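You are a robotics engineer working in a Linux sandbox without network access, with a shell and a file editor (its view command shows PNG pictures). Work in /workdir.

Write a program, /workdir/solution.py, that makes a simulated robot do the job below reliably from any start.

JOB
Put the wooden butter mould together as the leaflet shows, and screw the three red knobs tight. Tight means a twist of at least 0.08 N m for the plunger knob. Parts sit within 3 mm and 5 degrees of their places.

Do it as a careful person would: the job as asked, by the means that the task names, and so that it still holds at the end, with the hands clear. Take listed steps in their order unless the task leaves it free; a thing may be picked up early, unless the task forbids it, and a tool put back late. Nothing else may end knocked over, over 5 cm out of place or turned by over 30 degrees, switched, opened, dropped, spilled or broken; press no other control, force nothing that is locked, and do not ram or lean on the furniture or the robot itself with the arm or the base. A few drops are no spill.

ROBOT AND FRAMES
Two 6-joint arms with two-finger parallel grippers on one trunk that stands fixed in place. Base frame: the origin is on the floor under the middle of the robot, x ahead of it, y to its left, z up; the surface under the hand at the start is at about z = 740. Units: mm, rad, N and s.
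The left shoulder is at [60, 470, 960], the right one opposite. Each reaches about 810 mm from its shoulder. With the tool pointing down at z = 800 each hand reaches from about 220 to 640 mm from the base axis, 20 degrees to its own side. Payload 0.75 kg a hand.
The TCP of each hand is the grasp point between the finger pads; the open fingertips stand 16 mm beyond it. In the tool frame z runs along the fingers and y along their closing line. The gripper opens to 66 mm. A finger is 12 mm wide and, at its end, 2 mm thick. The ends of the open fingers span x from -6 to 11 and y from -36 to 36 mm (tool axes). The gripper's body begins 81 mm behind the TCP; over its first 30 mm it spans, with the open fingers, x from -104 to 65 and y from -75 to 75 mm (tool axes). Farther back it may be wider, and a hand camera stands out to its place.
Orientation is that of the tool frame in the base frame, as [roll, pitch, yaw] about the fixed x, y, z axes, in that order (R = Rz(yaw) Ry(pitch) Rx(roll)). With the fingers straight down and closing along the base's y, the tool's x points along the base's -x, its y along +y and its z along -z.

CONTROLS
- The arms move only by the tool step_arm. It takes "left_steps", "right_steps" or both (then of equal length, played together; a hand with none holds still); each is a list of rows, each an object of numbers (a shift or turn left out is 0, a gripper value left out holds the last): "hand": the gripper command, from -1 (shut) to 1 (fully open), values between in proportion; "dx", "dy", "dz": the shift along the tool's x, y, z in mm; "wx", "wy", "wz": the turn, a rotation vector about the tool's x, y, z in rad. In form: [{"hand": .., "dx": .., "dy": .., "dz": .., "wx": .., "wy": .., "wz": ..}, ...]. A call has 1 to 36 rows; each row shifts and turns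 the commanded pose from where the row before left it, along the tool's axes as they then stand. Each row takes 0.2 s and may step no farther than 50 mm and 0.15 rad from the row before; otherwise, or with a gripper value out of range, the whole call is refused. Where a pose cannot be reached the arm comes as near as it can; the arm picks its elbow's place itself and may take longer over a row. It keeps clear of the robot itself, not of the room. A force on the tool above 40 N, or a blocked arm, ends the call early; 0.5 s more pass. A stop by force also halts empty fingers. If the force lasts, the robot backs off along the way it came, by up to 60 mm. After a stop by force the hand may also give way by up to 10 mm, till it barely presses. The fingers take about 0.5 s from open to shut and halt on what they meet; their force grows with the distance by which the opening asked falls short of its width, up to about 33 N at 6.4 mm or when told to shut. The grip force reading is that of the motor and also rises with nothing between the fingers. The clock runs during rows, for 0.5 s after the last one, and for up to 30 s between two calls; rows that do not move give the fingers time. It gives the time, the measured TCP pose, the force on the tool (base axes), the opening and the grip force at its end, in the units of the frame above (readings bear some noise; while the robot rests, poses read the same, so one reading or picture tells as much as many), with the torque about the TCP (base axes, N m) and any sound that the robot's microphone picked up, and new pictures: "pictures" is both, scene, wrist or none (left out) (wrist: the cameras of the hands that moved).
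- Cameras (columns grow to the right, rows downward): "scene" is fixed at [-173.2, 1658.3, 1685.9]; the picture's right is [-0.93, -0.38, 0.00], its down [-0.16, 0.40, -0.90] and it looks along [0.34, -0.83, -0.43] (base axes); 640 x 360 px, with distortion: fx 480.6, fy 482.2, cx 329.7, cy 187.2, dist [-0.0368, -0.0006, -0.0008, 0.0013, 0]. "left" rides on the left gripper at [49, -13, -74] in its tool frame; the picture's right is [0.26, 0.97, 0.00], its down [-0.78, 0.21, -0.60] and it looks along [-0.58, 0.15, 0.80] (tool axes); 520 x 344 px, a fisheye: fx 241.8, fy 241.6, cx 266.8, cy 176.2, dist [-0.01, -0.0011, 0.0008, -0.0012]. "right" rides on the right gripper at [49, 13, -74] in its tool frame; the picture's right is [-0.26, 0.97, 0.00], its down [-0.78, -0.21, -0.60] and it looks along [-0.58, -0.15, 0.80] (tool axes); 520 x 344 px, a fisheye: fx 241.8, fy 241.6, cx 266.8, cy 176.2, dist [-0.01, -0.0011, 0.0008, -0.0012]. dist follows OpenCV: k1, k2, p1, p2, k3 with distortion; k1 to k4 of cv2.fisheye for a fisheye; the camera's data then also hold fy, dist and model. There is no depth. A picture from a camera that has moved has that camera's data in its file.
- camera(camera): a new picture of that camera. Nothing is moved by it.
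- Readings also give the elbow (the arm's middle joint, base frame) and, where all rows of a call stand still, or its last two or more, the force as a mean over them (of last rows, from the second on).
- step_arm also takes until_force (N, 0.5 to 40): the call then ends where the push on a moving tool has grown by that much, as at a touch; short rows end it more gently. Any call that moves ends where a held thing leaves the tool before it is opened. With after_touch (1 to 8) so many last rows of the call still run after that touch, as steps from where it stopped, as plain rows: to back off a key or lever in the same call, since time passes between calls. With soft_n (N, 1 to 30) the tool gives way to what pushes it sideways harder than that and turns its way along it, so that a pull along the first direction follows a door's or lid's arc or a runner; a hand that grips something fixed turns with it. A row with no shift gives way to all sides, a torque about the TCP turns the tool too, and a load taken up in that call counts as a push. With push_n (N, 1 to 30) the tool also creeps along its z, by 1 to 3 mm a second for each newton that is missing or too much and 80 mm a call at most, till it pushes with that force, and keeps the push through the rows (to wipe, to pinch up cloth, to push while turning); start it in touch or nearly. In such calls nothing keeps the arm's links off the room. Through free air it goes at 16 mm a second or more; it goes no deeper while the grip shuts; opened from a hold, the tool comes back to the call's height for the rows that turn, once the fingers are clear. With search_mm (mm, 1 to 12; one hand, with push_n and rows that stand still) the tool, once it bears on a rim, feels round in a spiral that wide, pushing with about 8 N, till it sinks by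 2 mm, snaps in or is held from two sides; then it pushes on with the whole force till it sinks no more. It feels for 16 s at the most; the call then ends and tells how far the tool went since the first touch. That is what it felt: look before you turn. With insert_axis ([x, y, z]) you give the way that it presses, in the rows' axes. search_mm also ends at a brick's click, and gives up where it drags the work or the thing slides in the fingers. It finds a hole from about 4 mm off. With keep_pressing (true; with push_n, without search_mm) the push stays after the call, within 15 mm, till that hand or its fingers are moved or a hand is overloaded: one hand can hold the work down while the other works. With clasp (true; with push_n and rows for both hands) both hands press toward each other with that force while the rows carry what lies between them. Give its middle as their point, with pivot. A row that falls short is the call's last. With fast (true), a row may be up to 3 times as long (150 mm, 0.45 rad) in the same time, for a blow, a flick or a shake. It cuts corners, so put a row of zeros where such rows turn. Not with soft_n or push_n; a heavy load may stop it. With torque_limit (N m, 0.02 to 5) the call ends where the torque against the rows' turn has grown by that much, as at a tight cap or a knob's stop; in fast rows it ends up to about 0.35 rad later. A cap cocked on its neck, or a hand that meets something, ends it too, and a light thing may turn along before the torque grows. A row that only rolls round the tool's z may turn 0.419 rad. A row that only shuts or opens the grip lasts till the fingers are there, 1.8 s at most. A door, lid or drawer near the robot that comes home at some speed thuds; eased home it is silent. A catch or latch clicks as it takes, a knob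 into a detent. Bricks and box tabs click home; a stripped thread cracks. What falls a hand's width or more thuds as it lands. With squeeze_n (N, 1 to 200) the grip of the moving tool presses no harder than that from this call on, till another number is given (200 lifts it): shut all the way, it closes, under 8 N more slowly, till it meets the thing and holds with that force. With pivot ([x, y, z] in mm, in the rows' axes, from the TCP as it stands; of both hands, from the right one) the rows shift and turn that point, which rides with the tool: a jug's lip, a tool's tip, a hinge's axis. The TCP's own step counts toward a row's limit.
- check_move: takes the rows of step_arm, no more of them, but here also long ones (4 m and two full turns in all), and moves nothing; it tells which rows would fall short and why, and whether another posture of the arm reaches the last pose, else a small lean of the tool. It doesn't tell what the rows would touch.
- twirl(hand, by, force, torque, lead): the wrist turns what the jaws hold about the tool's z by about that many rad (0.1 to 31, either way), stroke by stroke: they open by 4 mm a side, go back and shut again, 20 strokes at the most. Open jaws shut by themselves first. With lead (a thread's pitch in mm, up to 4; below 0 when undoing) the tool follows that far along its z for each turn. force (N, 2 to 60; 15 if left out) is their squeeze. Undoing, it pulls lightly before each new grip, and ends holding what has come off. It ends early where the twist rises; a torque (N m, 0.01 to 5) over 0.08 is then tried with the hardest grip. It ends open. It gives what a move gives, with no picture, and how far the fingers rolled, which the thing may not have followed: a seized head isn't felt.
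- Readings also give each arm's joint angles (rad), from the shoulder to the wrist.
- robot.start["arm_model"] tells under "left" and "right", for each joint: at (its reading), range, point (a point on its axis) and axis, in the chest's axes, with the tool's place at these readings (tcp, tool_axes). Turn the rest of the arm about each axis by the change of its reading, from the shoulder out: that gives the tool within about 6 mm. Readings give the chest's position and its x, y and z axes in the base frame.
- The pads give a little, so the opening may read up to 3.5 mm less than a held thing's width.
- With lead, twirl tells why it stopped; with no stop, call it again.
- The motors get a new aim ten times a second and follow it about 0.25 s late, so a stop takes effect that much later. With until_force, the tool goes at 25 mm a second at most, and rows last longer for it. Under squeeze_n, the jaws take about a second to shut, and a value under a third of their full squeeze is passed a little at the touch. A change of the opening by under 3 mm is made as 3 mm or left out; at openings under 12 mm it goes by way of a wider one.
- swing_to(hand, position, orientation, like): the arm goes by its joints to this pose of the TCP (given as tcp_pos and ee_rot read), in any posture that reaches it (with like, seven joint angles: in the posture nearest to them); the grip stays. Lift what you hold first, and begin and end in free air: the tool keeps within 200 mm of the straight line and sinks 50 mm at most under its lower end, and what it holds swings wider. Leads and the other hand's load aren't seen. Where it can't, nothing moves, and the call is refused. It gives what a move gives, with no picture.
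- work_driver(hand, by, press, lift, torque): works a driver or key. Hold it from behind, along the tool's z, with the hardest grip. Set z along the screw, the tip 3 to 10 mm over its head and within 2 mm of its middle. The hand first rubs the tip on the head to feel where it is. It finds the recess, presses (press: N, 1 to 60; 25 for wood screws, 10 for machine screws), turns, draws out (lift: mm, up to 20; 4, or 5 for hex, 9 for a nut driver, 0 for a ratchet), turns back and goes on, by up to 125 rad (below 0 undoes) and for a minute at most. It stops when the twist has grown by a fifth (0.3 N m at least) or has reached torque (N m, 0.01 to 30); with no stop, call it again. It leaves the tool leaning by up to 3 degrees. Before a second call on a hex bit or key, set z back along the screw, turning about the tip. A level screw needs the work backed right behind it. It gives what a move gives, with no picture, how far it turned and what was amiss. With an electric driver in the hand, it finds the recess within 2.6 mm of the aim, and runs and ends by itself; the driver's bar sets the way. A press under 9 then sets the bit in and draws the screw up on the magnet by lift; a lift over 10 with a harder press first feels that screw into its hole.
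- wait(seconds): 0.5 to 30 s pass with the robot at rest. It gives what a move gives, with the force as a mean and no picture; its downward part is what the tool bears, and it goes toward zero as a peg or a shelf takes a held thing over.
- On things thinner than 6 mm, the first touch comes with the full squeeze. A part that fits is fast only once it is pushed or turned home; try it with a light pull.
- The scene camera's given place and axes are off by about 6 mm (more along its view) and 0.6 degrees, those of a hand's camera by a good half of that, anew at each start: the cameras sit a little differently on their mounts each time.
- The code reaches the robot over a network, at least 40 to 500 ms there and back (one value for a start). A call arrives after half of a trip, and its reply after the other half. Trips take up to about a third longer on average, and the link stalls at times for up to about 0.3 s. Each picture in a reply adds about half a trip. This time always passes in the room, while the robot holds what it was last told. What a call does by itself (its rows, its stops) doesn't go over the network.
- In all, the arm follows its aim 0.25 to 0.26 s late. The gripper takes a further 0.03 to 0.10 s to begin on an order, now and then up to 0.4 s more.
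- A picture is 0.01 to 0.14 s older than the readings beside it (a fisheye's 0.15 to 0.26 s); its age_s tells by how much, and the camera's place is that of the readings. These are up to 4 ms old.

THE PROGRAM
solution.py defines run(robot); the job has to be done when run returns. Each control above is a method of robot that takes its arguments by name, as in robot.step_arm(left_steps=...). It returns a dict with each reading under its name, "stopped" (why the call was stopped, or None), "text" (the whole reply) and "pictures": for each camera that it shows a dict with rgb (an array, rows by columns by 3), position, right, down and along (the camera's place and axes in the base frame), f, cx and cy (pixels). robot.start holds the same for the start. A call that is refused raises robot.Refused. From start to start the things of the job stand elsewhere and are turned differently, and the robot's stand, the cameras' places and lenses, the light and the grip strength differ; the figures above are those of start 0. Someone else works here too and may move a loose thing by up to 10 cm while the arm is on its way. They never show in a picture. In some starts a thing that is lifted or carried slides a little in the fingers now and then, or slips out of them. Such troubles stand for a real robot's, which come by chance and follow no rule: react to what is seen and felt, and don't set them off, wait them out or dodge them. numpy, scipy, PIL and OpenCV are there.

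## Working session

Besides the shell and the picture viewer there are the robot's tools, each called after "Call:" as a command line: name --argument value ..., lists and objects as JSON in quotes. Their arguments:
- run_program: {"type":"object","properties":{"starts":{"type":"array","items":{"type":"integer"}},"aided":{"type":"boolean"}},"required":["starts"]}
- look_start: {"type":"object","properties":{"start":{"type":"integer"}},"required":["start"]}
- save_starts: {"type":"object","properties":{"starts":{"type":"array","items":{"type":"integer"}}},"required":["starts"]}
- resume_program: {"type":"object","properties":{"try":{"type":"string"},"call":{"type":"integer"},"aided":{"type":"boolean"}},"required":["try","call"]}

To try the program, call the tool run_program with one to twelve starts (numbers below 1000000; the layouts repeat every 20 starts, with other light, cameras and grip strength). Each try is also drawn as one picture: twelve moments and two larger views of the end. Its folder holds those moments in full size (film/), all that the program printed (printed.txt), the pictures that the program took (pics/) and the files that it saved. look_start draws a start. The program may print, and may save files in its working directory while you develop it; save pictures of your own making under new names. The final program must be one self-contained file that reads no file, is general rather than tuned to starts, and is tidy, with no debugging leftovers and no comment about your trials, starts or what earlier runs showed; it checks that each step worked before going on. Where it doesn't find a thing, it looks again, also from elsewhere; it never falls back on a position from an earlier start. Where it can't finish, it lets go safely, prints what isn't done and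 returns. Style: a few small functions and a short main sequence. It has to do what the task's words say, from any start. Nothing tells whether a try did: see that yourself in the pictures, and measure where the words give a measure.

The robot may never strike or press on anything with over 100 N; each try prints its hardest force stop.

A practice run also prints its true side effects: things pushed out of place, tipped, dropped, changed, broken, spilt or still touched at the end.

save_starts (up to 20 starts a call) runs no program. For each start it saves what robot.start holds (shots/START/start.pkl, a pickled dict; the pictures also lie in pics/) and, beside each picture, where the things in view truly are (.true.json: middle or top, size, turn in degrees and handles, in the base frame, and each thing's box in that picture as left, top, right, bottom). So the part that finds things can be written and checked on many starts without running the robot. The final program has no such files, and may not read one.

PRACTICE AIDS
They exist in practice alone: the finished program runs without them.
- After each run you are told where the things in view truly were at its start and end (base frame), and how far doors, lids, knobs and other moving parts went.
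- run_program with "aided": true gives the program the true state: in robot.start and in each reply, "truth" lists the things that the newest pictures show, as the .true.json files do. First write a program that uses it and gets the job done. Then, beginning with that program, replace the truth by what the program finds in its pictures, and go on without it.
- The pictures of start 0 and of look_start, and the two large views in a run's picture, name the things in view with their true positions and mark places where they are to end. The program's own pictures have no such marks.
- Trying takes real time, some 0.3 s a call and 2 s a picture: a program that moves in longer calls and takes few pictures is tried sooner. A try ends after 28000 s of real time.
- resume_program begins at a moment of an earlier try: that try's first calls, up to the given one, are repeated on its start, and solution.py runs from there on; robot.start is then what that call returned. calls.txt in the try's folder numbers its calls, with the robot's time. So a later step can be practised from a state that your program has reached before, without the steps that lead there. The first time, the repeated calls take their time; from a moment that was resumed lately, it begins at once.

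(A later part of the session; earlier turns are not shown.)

View /workdir/dev/m.png

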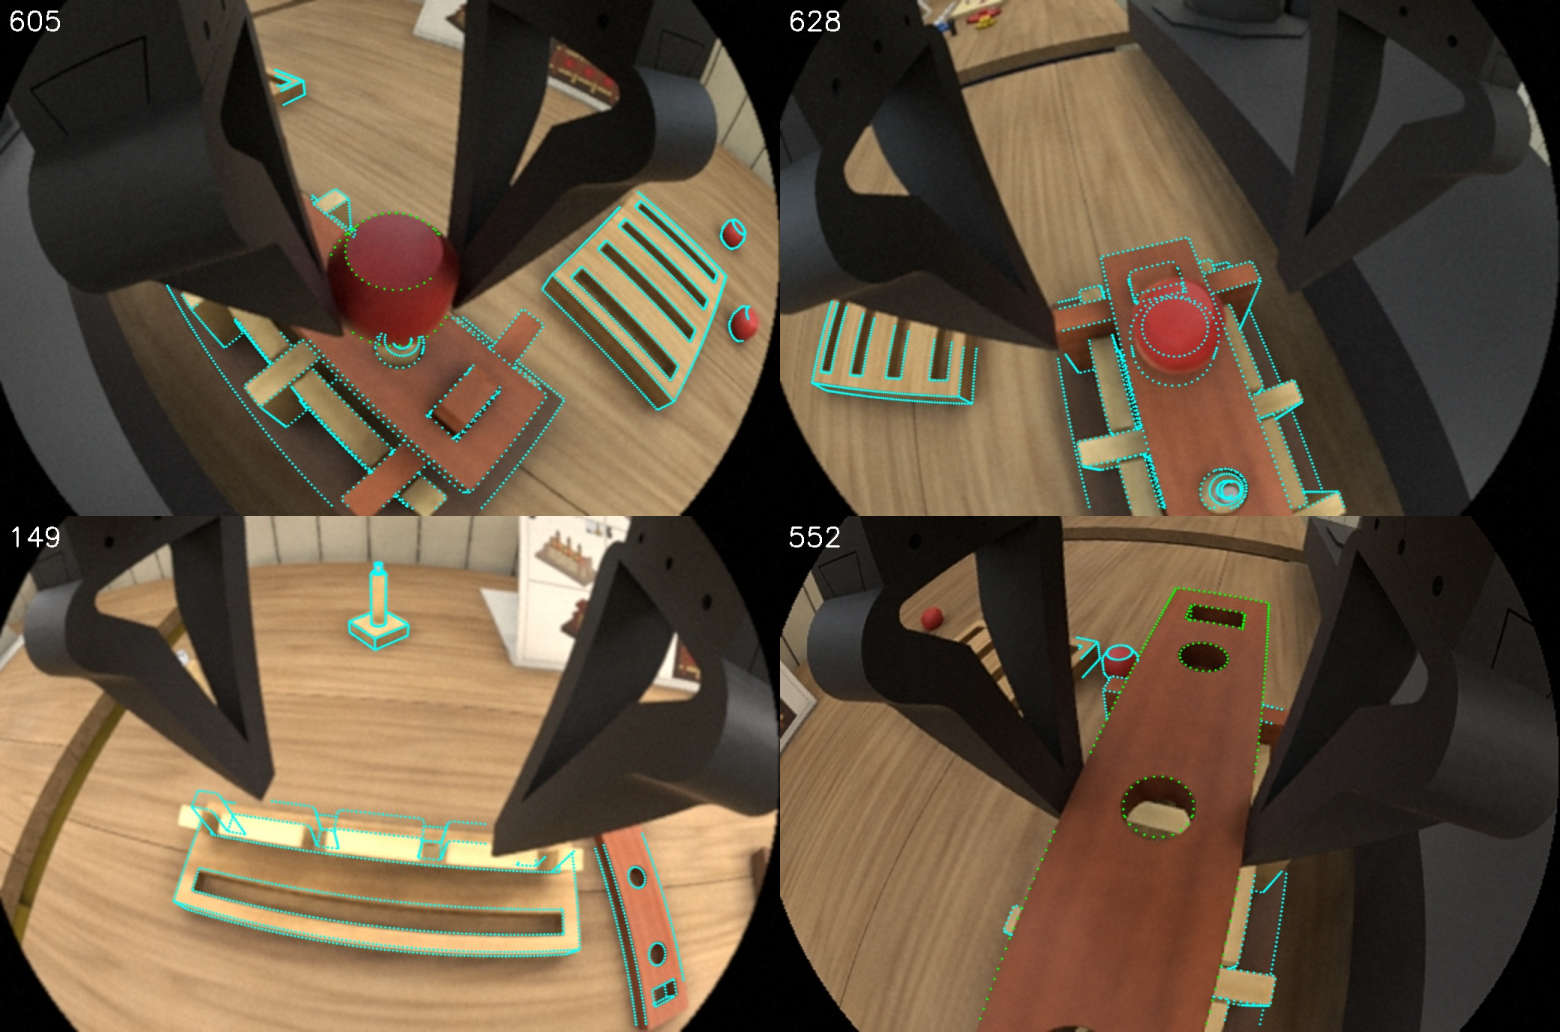

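```bash
cd /workdir; wc -l src/*.py
```

```text
   89 src/p1_geometry.py
  158 src/p2_shapes.py
  176 src/p3_arm.py
  183 src/p4_vision.py
  262 src/p5_scene.py
  118 src/p6_plan.py
  240 src/p7_act.py
  147 src/p8_job.py
 1373 total
```

```bash
cd /workdir/src; cat p1*.py p2*.py p3*.py
```

```text
"""Put the wooden butter mould together and screw its three knobs tight.

The hand cameras find the parts by colour and measure them by fitting their edges. One Kalman
filter holds the parts' poses and the errors of both arms. The base is drawn to where both hands
reach it; then each part is looked at, taken, measured in the fingers, eased home and checked.
"""
from collections import namedtuple
from functools import cache, cached_property, partial
from itertools import product

import cv2
import numpy as np
from numpy.linalg import inv, norm
from scipy.ndimage import grey_erosion
from scipy.optimize import lsq_linear
from scipy.spatial import cKDTree
from scipy.spatial.transform import Rotation

TABLE = 740.0
X, Y, Z = np.eye(3)
RANDOM = np.random.default_rng(0)


class Mishap(Exception):
    """A move or a check went wrong; the step can be tried again."""


class Unfinished(Exception):
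    """The job cannot be brought to its end."""


# ---------------------------------------------------------------------------------------------
# Poses are 4 x 4 matrices; a step is a shift and a rotation vector. Most helpers take stacks.

def unit(vectors):
    return vectors / np.maximum(norm(vectors, axis=-1, keepdims=True), 1e-12)


def turn(axis, angle=1.0):
    vectors = np.multiply.outer(angle, axis)
    return Rotation.from_rotvec(vectors.reshape(-1, 3)).as_matrix().reshape(*vectors.shape, 3)


def pose(place=(0, 0, 0), rotation=np.eye(3)):
    result = np.zeros(np.broadcast_shapes(np.shape(place)[:-1], np.shape(rotation)[:-2]) + (4, 4))
    result[..., :3, :3], result[..., :3, 3], result[..., 3, 3] = rotation, place, 1
    return result


def at(x=0.0, y=0.0, z=0.0, yaw=0.0):
    return pose(np.stack(np.broadcast_arrays(x, y, z), -1), turn(Z, yaw))


def apply(frame, points):
    return points @ np.swapaxes(frame[..., :3, :3], -1, -2) + frame[..., None, :3, 3]


def moved(frame, step):
    """The frame shifted, and turned about its own origin, in the outer axes."""
    return pose(frame[..., :3, 3] + step[..., :3], turn(step[..., 3:]) @ frame[..., :3, :3])


def gap(start, end):
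    """The step that moves start to end."""
    rotation = Rotation.from_matrix(end[..., :3, :3] @ np.swapaxes(start[..., :3, :3], -1, -2))
    return np.concatenate([end[..., :3, 3] - start[..., :3, 3], rotation.as_rotvec()], -1)


def lever(centre, frame):
    """The matrix that makes a frame's own step of a step about centre."""
    result = np.eye(6)
    result[:3, 3:] = np.cross(np.eye(3), frame[:3, 3] - centre).T
    return result


def tilt(tool):
    """How far a tool leans from pointing straight down."""
    return np.arccos(np.clip(-tool[..., 2, 2], -1, 1))


def flat(shift, yaw):
    """The spread of a step on a level surface."""
    return np.array([shift, shift, 0, 0, 0, yaw])


def grid(*axes):
    return np.stack(np.meshgrid(*axes, indexing="ij"), -1).reshape(-1, len(axes)).astype(float)


# ---------------------------------------------------------------------------------------------
# The things, upright, with the origin in the middle of the underside. An edge is sampled as
# rows of (point, run to the next point, normal of one face, normal of the other face).

Shape = namedtuple("Shape", "colour edges boxes pinches symmetry rests", defaults=((), 2, ()))
Pinch = namedtuple("Pinch", "point axis width opening lifts tool_x", defaults=(True, 3))


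def edge(start, end, normal, other, spacing=2.5):
    run = np.subtract(end, start)
    count = max(1, round(norm(run) / spacing))
    return np.array([[start + run * (i + 0.5) / count, run / count, normal, other] for i in range(count)])


def prism(outline, low, high, floor=-Z):
    """The edges of an anticlockwise outline drawn up along z; a clockwise one is a hole."""
    corners = np.c_[outline, np.zeros(len(outline))]
    following = np.roll(corners, -1, 0)
    normals = np.cross(unit(following - corners), Z)
    return np.vstack([line for i, (a, b) in enumerate(zip(corners, following)) for line in (
        edge(a + high * Z, b + high * Z, normals[i], Z),
        edge(a + low * Z, b + low * Z, normals[i], floor),
        edge(a + low * Z, a + high * Z, normals[i], normals[i - 1]))])


def lathe(profile, count=40):
    """The edges of a body turned from a (radius, height) profile."""
    points = np.insert(np.array(profile, float), 1, 0, 1)
    normals = np.cross(Y, unit(np.diff(points, axis=0)))
    pitch, lines = 2 * np.pi / count, []
    for point, following, below, above in zip(points[1:], points[2:], normals, normals[1:]):
        lines.append([[point, Y * point[0] * pitch, below, above]])
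        if above[0] > 0.1:
            lines.append(edge(point, following, turn(Z, pitch / 2) @ above, turn(Z, -pitch / 2) @ above))
    return np.vstack([np.vstack(lines) @ turn(Z, pitch * i) for i in range(count)])


def oblong(half_x, half_y, x=0, y=0):
    return np.array([(-1, -1), (1, -1), (1, 1), (-1, 1)]) * (half_x, half_y) + (x, y)


def box(half_x, half_y, low, high, x=0, y=0):
    return [(x - half_x, y - half_y, low), (x + half_x, y + half_y, high)]


def pillar(radius, low, high):
    return [box(radius * np.cos(a), radius * np.sin(a), low, high) for a in (0.35, 0.785, 1.22)]


def slots(places, z, depth):
    """The outline of chamfered slots cut into a plate from the level z."""
    way = np.sign(depth)
    cut = [(-8.8, 0), (-6.8, 2), (-6.8, abs(depth)), (6.8, abs(depth)), (6.8, 2), (8.8, 0)]
    return [(x + way * across, z + way * into) for x in places for across, into in cut]


def plate(colour, outline, boxes, grip_height, tabs):
    """A plate is taken by its faces, or edgewise by one of its tabs, given by height and width."""
    pinches = [Pinch(grip_height * Z, Y, 12, 23)] + [Pinch(z * Z, X, width, width + 7) for z, width in tabs]
    return Shape(colour, prism(outline, -6, 6) @ turn(X, -np.pi / 2), boxes, pinches, 2, (np.pi / 2,))


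def side_shape():
    outline = [(-115, 0), (115, 0), (115, 56), *slots((93, 31, -31, -93), 56, -28), (-115, 56)]
    teeth = [box(24.2, 6, 0, 56, x) for x in (-62, 0, 62)] + [box(7.6, 6, 0, 56, x) for x in (-107.4, 107.4)]
    return plate("pale", outline, [box(115, 6, 0, 28), *teeth], 40, [(44, 48.4)])


def crosspiece_shape(colour, height, tenon=()):
    outline = [(-53, 0), *slots((-31, 31), 0, 22.5), (53, 0), (53, height), *tenon, (-53, height)]
    legs = [box(24.2, 6, 0, 30), box(7.6, 6, 0, 30, -45.4), box(7.6, 6, 0, 30, 45.4)]
    top = max(z for _, z in outline)
    tabs = [(9, 48.4), (74, 21.6)] if tenon else [(9, 48.4)]
    return plate(colour, outline, [box(53, 6, 22.5, height), box(10.8, 6, 30, top), *legs], 0.7 * top, tabs)


def yoke_shape():
    ring = turn(Z, np.arange(24) * np.pi / 12)[:, :2, 0] * 8.6
    holes = [ring + (x, 0) for x in (-62, 0, 62)] + [oblong(6.75, 11.75, x) for x in (-93, 93)]
    edges = np.vstack([prism(oblong(115, 22), 0, 11.8)] + [prism(hole[::-1], 0, 11.8) for hole in holes])
    boxes = [box(86.2, 22, 0, 11.8)] + [part for s in (1, -1) for part in (
        box(7.6, 22, 0, 11.8, 107.4 * s), box(115, 5.1, 0, 11.8, 0, 16.9 * s))]
    webs = [Pinch((x, y, 12), X, 15.2, 22, False) for x in (-107.4, 107.4) for y in (-6, -3, 0, 3, 6)]
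    return Shape("russet", edges, boxes, [Pinch(6 * Z, Y, 44, 60), *webs])


def plunger_shape():
    stem = lathe([(0, 15), (8, 15), (8, 76), (6, 79), (3.25, 79), (3.25, 89), (0, 89)])
    pinches = [Pinch(58 * Z, turn(Z, i * np.pi / 12) @ X, 16, 34) for i in range(12)]
    return Shape("pale", np.vstack([prism(oblong(24, 24), 0, 15), stem]),
                 [box(24, 24, 0, 15), *pillar(8, 0, 76), box(2.3, 2.3, 0, 89)], pinches, 4, (1.57, 1.84))


def knob_shape():
    edges = lathe([(0, 0), (12.1, 0), (15.7, 7.7), (15.7, 19.2), (11.1, 26), (0, 26)])
    pinches = [Pinch(11.5 * Z, turn(Z, i * np.pi / 12) @ X, 31.4, 48, tool_x=0) for i in range(12)]
    return Shape("red", edges, [*pillar(15.7, 7.7, 19.2), box(7.8, 7.8, 0, 26)], pinches, 12, (np.pi / 2, np.pi))


def base_shape():
    grooves = [prism(oblong(116.5, 7, 0, y)[::-1], 16, 23, Z) for y in (-31, 31)]
    rim = [part for s in (1, -1) for part in (box(140, 13.5, 0, 23, 0, 51.5 * s), box(11.7, 65, 0, 23, 128.3 * s))]
    ridge = [Pinch((x, 0, 24.5), Y, 48, 58, False) for x in (0, -35, 35, -70, 70)]
    return Shape("dark", np.vstack([prism(oblong(140, 65), 0, 23), *grooves]),
                 [box(140, 65, 0, 16), box(140, 24, 0, 23), *rim], ridge)


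def rack_shape(half_x, half_y, rows):
    grooves = [prism(oblong(half_x - 11.5, 8.2, 0, y)[::-1], 8, 20, Z) for y in rows]
    return Shape("any", np.vstack([prism(oblong(half_x, half_y), 0, 20), *grooves]), [box(half_x, half_y, 0, 20)])


RACKS = {"long rack": {-21: "side", 21: "side"},
         "short rack": {-66: "divider", -22: "divider", 22: "end", 66: "end"}}
TENON = [(10.8, 63), (10.8, 79), (8.8, 81), (-8.8, 81), (-10.8, 79), (-10.8, 63)]
SHAPES = {
    "base": base_shape(),
    "side": side_shape(),
    "divider": crosspiece_shape("pale", 49),
    "end": crosspiece_shape("russet", 63, TENON),
    "plunger": plunger_shape(),
    "yoke": yoke_shape(),
    "knob": knob_shape(),
    "long rack": rack_shape(130, 40, RACKS["long rack"]),
    "short rack": rack_shape(67, 85, RACKS["short rack"]),
    "leaflet": Shape(None, None, [box(60, 215, 0, 45 * (i + 1), 60 + 15 * i) for i in range(6)]),
    "trunk": Shape(None, None, [box(170, 700, 0, 100)]),
}

# Sections through a finger in the tool frame: z, x from and to, y from and to beyond the pad.
FINGER = np.array([(15, -1.5, 9, 0, 2), (-20, -13.7, 16, 3.5, 17.5), (-40, -21, 20, 5.5, 22),
                   (-52, -25, 30.5, 6.5, 23), (-60, -22, 31, 6.5, 23), (-80, -12, 19, 6.5, 23)])
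PALM = np.vstack([grid(np.linspace(-104, 65, 14), np.linspace(-75, 75, 13), [-81]),
                  grid([-104, -20, 65], np.linspace(-75, 75, 7), [-111, -140]),
                  grid([35, 65], np.linspace(-35, 35, 6), [-68])])


def finger_points(opening, side, levels):
    """The corners of one finger's sections at these levels of the tool's z."""
    sections = np.array([np.interp(levels, FINGER[::-1, 0], column[::-1]) for column in FINGER.T]).T
    return np.array([(x, side * (y + opening / 2), z) for z, *span in sections for x in span[:2] for y in span[2:]])


@cache
def hand_points(opening):
    levels = np.r_[15:0:-2.5, 0:-80:-8]
    return np.vstack([finger_points(opening, 1, levels), finger_points(opening, -1, levels), PALM])


def fingers_shape(opening):
    """The lines of the fingers that stand out in their own camera's picture."""
    lines = np.vstack([edge((-24.5, 6.4, -50), (-1.1, -0.1, 14.9), -Y, -Z, 1.5),
                       edge((-1.1, -0.1, 14.9), (8.8, -0.1, 14.9), -Y, Z, 0.7),
                       edge((8.8, 2.0, 14.9), (15.8, 17.1, -20), X, Y, 1.0)])
    lines[:, 0, 1] += opening / 2
    return Shape("black", np.vstack([lines, lines * (1, -1, 1)]), [])


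# ---------------------------------------------------------------------------------------------
# The arms

UPPER_ARM, ELBOW_SET = np.hypot(300, 59.55), np.arctan2(59.55, 300)
FOREARM, HAND, STRETCH = 300.0, 199.85, 597.0
STICKY = np.array([False, True, True, False, False, False])


def forward(joints):
    """The tool's pose, from the shoulder."""
    upper = turn(Z, joints[0]) @ turn(Y, joints[1])
    fore = upper @ turn(Y, joints[2])
    tool = fore @ turn(Z, joints[3]) @ turn(Y, joints[4]) @ turn(Z, joints[5])
    return pose((upper @ turn(Y, ELBOW_SET) * UPPER_ARM + fore * FOREARM + tool * HAND) @ Z, tool)


def inverse(tool):
    """The joint angles for tool poses given from the shoulder."""
    x, y, z = (tool[..., :3, 3] - tool[..., :3, 2] * HAND).T
    cosine = (x * x + y * y + z * z - UPPER_ARM ** 2 - FOREARM ** 2) / (2 * UPPER_ARM * FOREARM)
    bend, swing = np.arccos(np.clip(cosine, -1, 1)), np.arctan2(y, x)
    pitch = np.arctan2(np.hypot(x, y), z) - np.arctan2(FOREARM * np.sin(bend), UPPER_ARM + FOREARM * np.cos(bend))
    wrist = turn(Y, -pitch - bend) @ turn(Z, -swing) @ tool[..., :3, :3]
    return np.stack([swing, pitch - ELBOW_SET, bend + ELBOW_SET, np.arctan2(wrist[..., 1, 2], wrist[..., 0, 2]),
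                     np.arccos(np.clip(wrist[..., 2, 2], -1, 1)), np.arctan2(wrist[..., 2, 1], -wrist[..., 2, 0])], -1)


def lead_for(joints, heading):
    """What the joints have to be told beyond their goal to overcome weight and friction."""
    load = (np.sin(joints[1] + ELBOW_SET) + np.sin(joints[1] + joints[2])) / 2
    return (heading * (2, 10 + 12 * load, 7, 2, 3, 2) - (0, 25 * load, 4, 0, 0, 0)) / 1000


def tool_at(x, y, z, yaw=0.0, lean_x=0.0, lean_y=0.0):
    """A tool pointing down, turned by yaw and then leant about a level axis."""
    return pose((x, y, z), turn((lean_x, lean_y, 0)) @ turn(Z, yaw) @ turn(Y, np.pi))


class Arm:
    """One arm with its gripper and camera. Its poses are true ones, not the motors' readings."""

    # The errors: of the shoulder's pose, of each joint, of the camera's mount, and passing play.
    SPREAD = np.r_[3, 3, 6, [0.008] * 3, [0.025] * 6, [3.5] * 3, [0.005] * 3, [0.4] * 3, [0.0025] * 3]

    def __init__(self, robot, name, side):
        self.robot, self.name, self.side = robot, name, side
        self.shoulder = at(60, 470 * side, 960)
        self.errors = np.zeros(len(self.SPREAD))
        self.note(robot.start)
        self.lose_aim()
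        picture = robot.start["pictures"][name]
        axes = Rotation.from_matrix(np.transpose([picture[key] for key in ("right", "down", "along")]))
        self.mount = inv(self.reading) @ pose(picture["position"], axes.as_matrix())

    def note(self, reply):
        self.joints = np.delete(reply[self.name + "_joint angles"], 2) * (-self.side, 1, 1, -self.side, 1, -self.side)
        self.reading = self.shoulder @ forward(self.joints)
        self.opening, self.bearing = reply[self.name + "_opening"], reply[self.name + "_ft_force"][2]
        return reply

    def correct(self, step):
        self.errors = self.errors + step

    def tool_for(self, joints, errors):
        return moved(moved(self.shoulder, errors[:6]) @ forward(joints + errors[6:12]), errors[18:])

    def camera_for(self, joints, errors):
        return self.tool_for(joints, errors) @ moved(self.mount, errors[12:18])

    def joints_for(self, tool):
        shoulder = moved(self.shoulder, self.errors[:6])
        return inverse(inv(shoulder) @ moved(tool, -self.errors[18:])) - self.errors[6:12]

    @property
    def tool(self):
        return self.tool_for(self.joints, self.errors)

    def wrist(self, tool):
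        return tool[..., :3, 3] - tool[..., :3, 2] * HAND - self.shoulder[:3, 3] - self.errors[:3]

    def reaches(self, tools, spare=1.0):
        """Whether the poses keep off the joints' limits and off a straight elbow or wrist."""
        _, shoulder, elbow, twist, bend, roll = self.joints_for(tools).T
        return ((norm(self.wrist(tools), axis=-1) < STRETCH + 0.1 - 6 * spare) & (shoulder < 1.72) & (elbow < 2.65)
                & (abs(twist) < 1.9 - 0.2 * spare) & (bend > 0.2 + 0.1 * spare) & (bend < 2.1 - 0.1 * spare)
                & (abs(roll) < 2.98 - 0.25 * spare))

    def stance(self, tool):
        """The arguments of tool_at for this pose, with the yaw that the wrist's roll allows."""
        lean = unit(np.cross(-Z, tool[:3, 2])) * tilt(tool)
        ahead, wrist = -turn(-lean) @ tool[:3, 0], self.wrist(tool)
        yaw = np.unwrap([np.arctan2(wrist[1], wrist[0]), np.arctan2(ahead[1], ahead[0])])[1]
        return np.r_[tool[:3, 3], yaw, lean[:2]]

    def drawn_in(self, tool):
        """The pose, brought toward the shoulder as far as the arm's length asks."""
        x, y, z = self.wrist(tool)
        excess = max(0, 1 - np.sqrt(STRETCH ** 2 - z * z) / np.hypot(x, y))
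        return at(-x * excess, -y * excess) @ tool

    def path(self, corners, stride=32):
        """Poses one row apart, from the first corner through the others."""
        stances, poses = [self.stance(corner) for corner in corners], []
        for start, end in zip(stances, stances[1:]):
            change = end - start
            count = int(max(norm(change[:3]) / stride, (abs(change[3]) + norm(change[4:])) / 0.11)) + 1
            poses += [self.drawn_in(tool_at(*(start + change * (i + 1) / count))) for i in range(count)]
        return np.array(poses)

    def call(self, control, **arguments):
        return self.note(getattr(self.robot, control)(**arguments))

    def lose_aim(self):
        self.aim, self.aim_known, self.heading = self.reading, False, np.zeros(6)

    def send(self, rows, **options):
        for first in range(0, len(rows), 36):
            reply = self.call("step_arm", **{self.name + "_steps": rows[first:first + 36]}, **options)
            if reply["stopped"] or "out of reach" in reply["text"]:
                self.lose_aim()
                raise Mishap(f"the {self.name} arm stopped: {reply['stopped'] or 'out of reach'}")
        return reply

    def drive(self, aims):
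        """Give the joints these aims, one after the other."""
        rows = []
        for joints in aims:
            step = gap(self.aim, self.shoulder @ forward(joints))
            count = int(max(norm(step[:3]) / 48, norm(step[3:]) / 0.145)) + 1
            for _ in range(count):
                own = (step / count).reshape(2, 3) @ self.aim[:3, :3]
                rows.append(dict(zip(("dx", "dy", "dz", "wx", "wy", "wz"), own.ravel().tolist())))
                self.aim = moved(self.aim, step / count)
        self.send(rows)

    def follow(self, poses):
        """Go through the poses, taking up the shoulder's friction wherever it has to turn back."""
        postures, aims = [self.joints, *self.joints_for(poses)], []
        for last, joints in zip(postures, postures[1:]):
            before, self.heading = self.heading, np.where(abs(joints - last) > 0.002, np.sign(joints - last), self.heading)
            if self.heading[1] != before[1]:
                aims.append(last + lead_for(last, self.heading))
            aims.append(joints + lead_for(joints, self.heading))
        self.drive(aims)

    def creep(self, tip, step, way):
        """Move a frame on the tool by a short step. Shoulder and elbow only turn as they would along the way."""
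        heading = np.sign(self.joints_for(at(*way) @ self.tool) - self.joints)
        kept = inverse(inv(self.shoulder) @ self.aim) - self.joints
        lead = np.where(STICKY & (heading != self.heading), lead_for(self.joints, heading), kept)
        nudged = np.array([self.tool_for(self.joints + nudge, self.errors) for nudge in 1e-6 * np.eye(6)])
        weights = np.diag([1, 1, 1, 60, 60, 60.0])
        weights[:3, :3] -= 0.6 * np.outer(way, way)
        bounds = [np.where(STICKY & (heading == -sign), 0, sign) for sign in (-1, 1)]
        change = lsq_linear(weights @ gap(self.tool @ tip, nudged @ tip).T / 1e-6, weights @ step, bounds, "bvls").x
        self.heading = heading
        self.drive([self.joints + lead + change])

    def rise(self, height):
        self.follow(self.path([self.tool, at(z=height) @ self.tool], 14))

    def renew_aim(self):
        """In free air, give the motors a known aim where a stop has left it uncertain."""
        if not self.aim_known:
            self.aim = self.shoulder @ forward(self.joints + lead_for(self.joints, self.heading))
            angles = Rotation.from_matrix(self.aim[:3, :3]).as_euler("xyz")
            self.call("swing_to", hand=self.name, position=self.aim[:3, 3].tolist(), orientation=angles.tolist())
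            self.aim_known = True

    def open_to(self, opening):
        self.send([{"hand": opening / 33 - 1}, {"dz": 0.0}])

    def picture(self):
        return self.send([{"dz": 0.0}], pictures="wrist")["pictures"][self.name]
```

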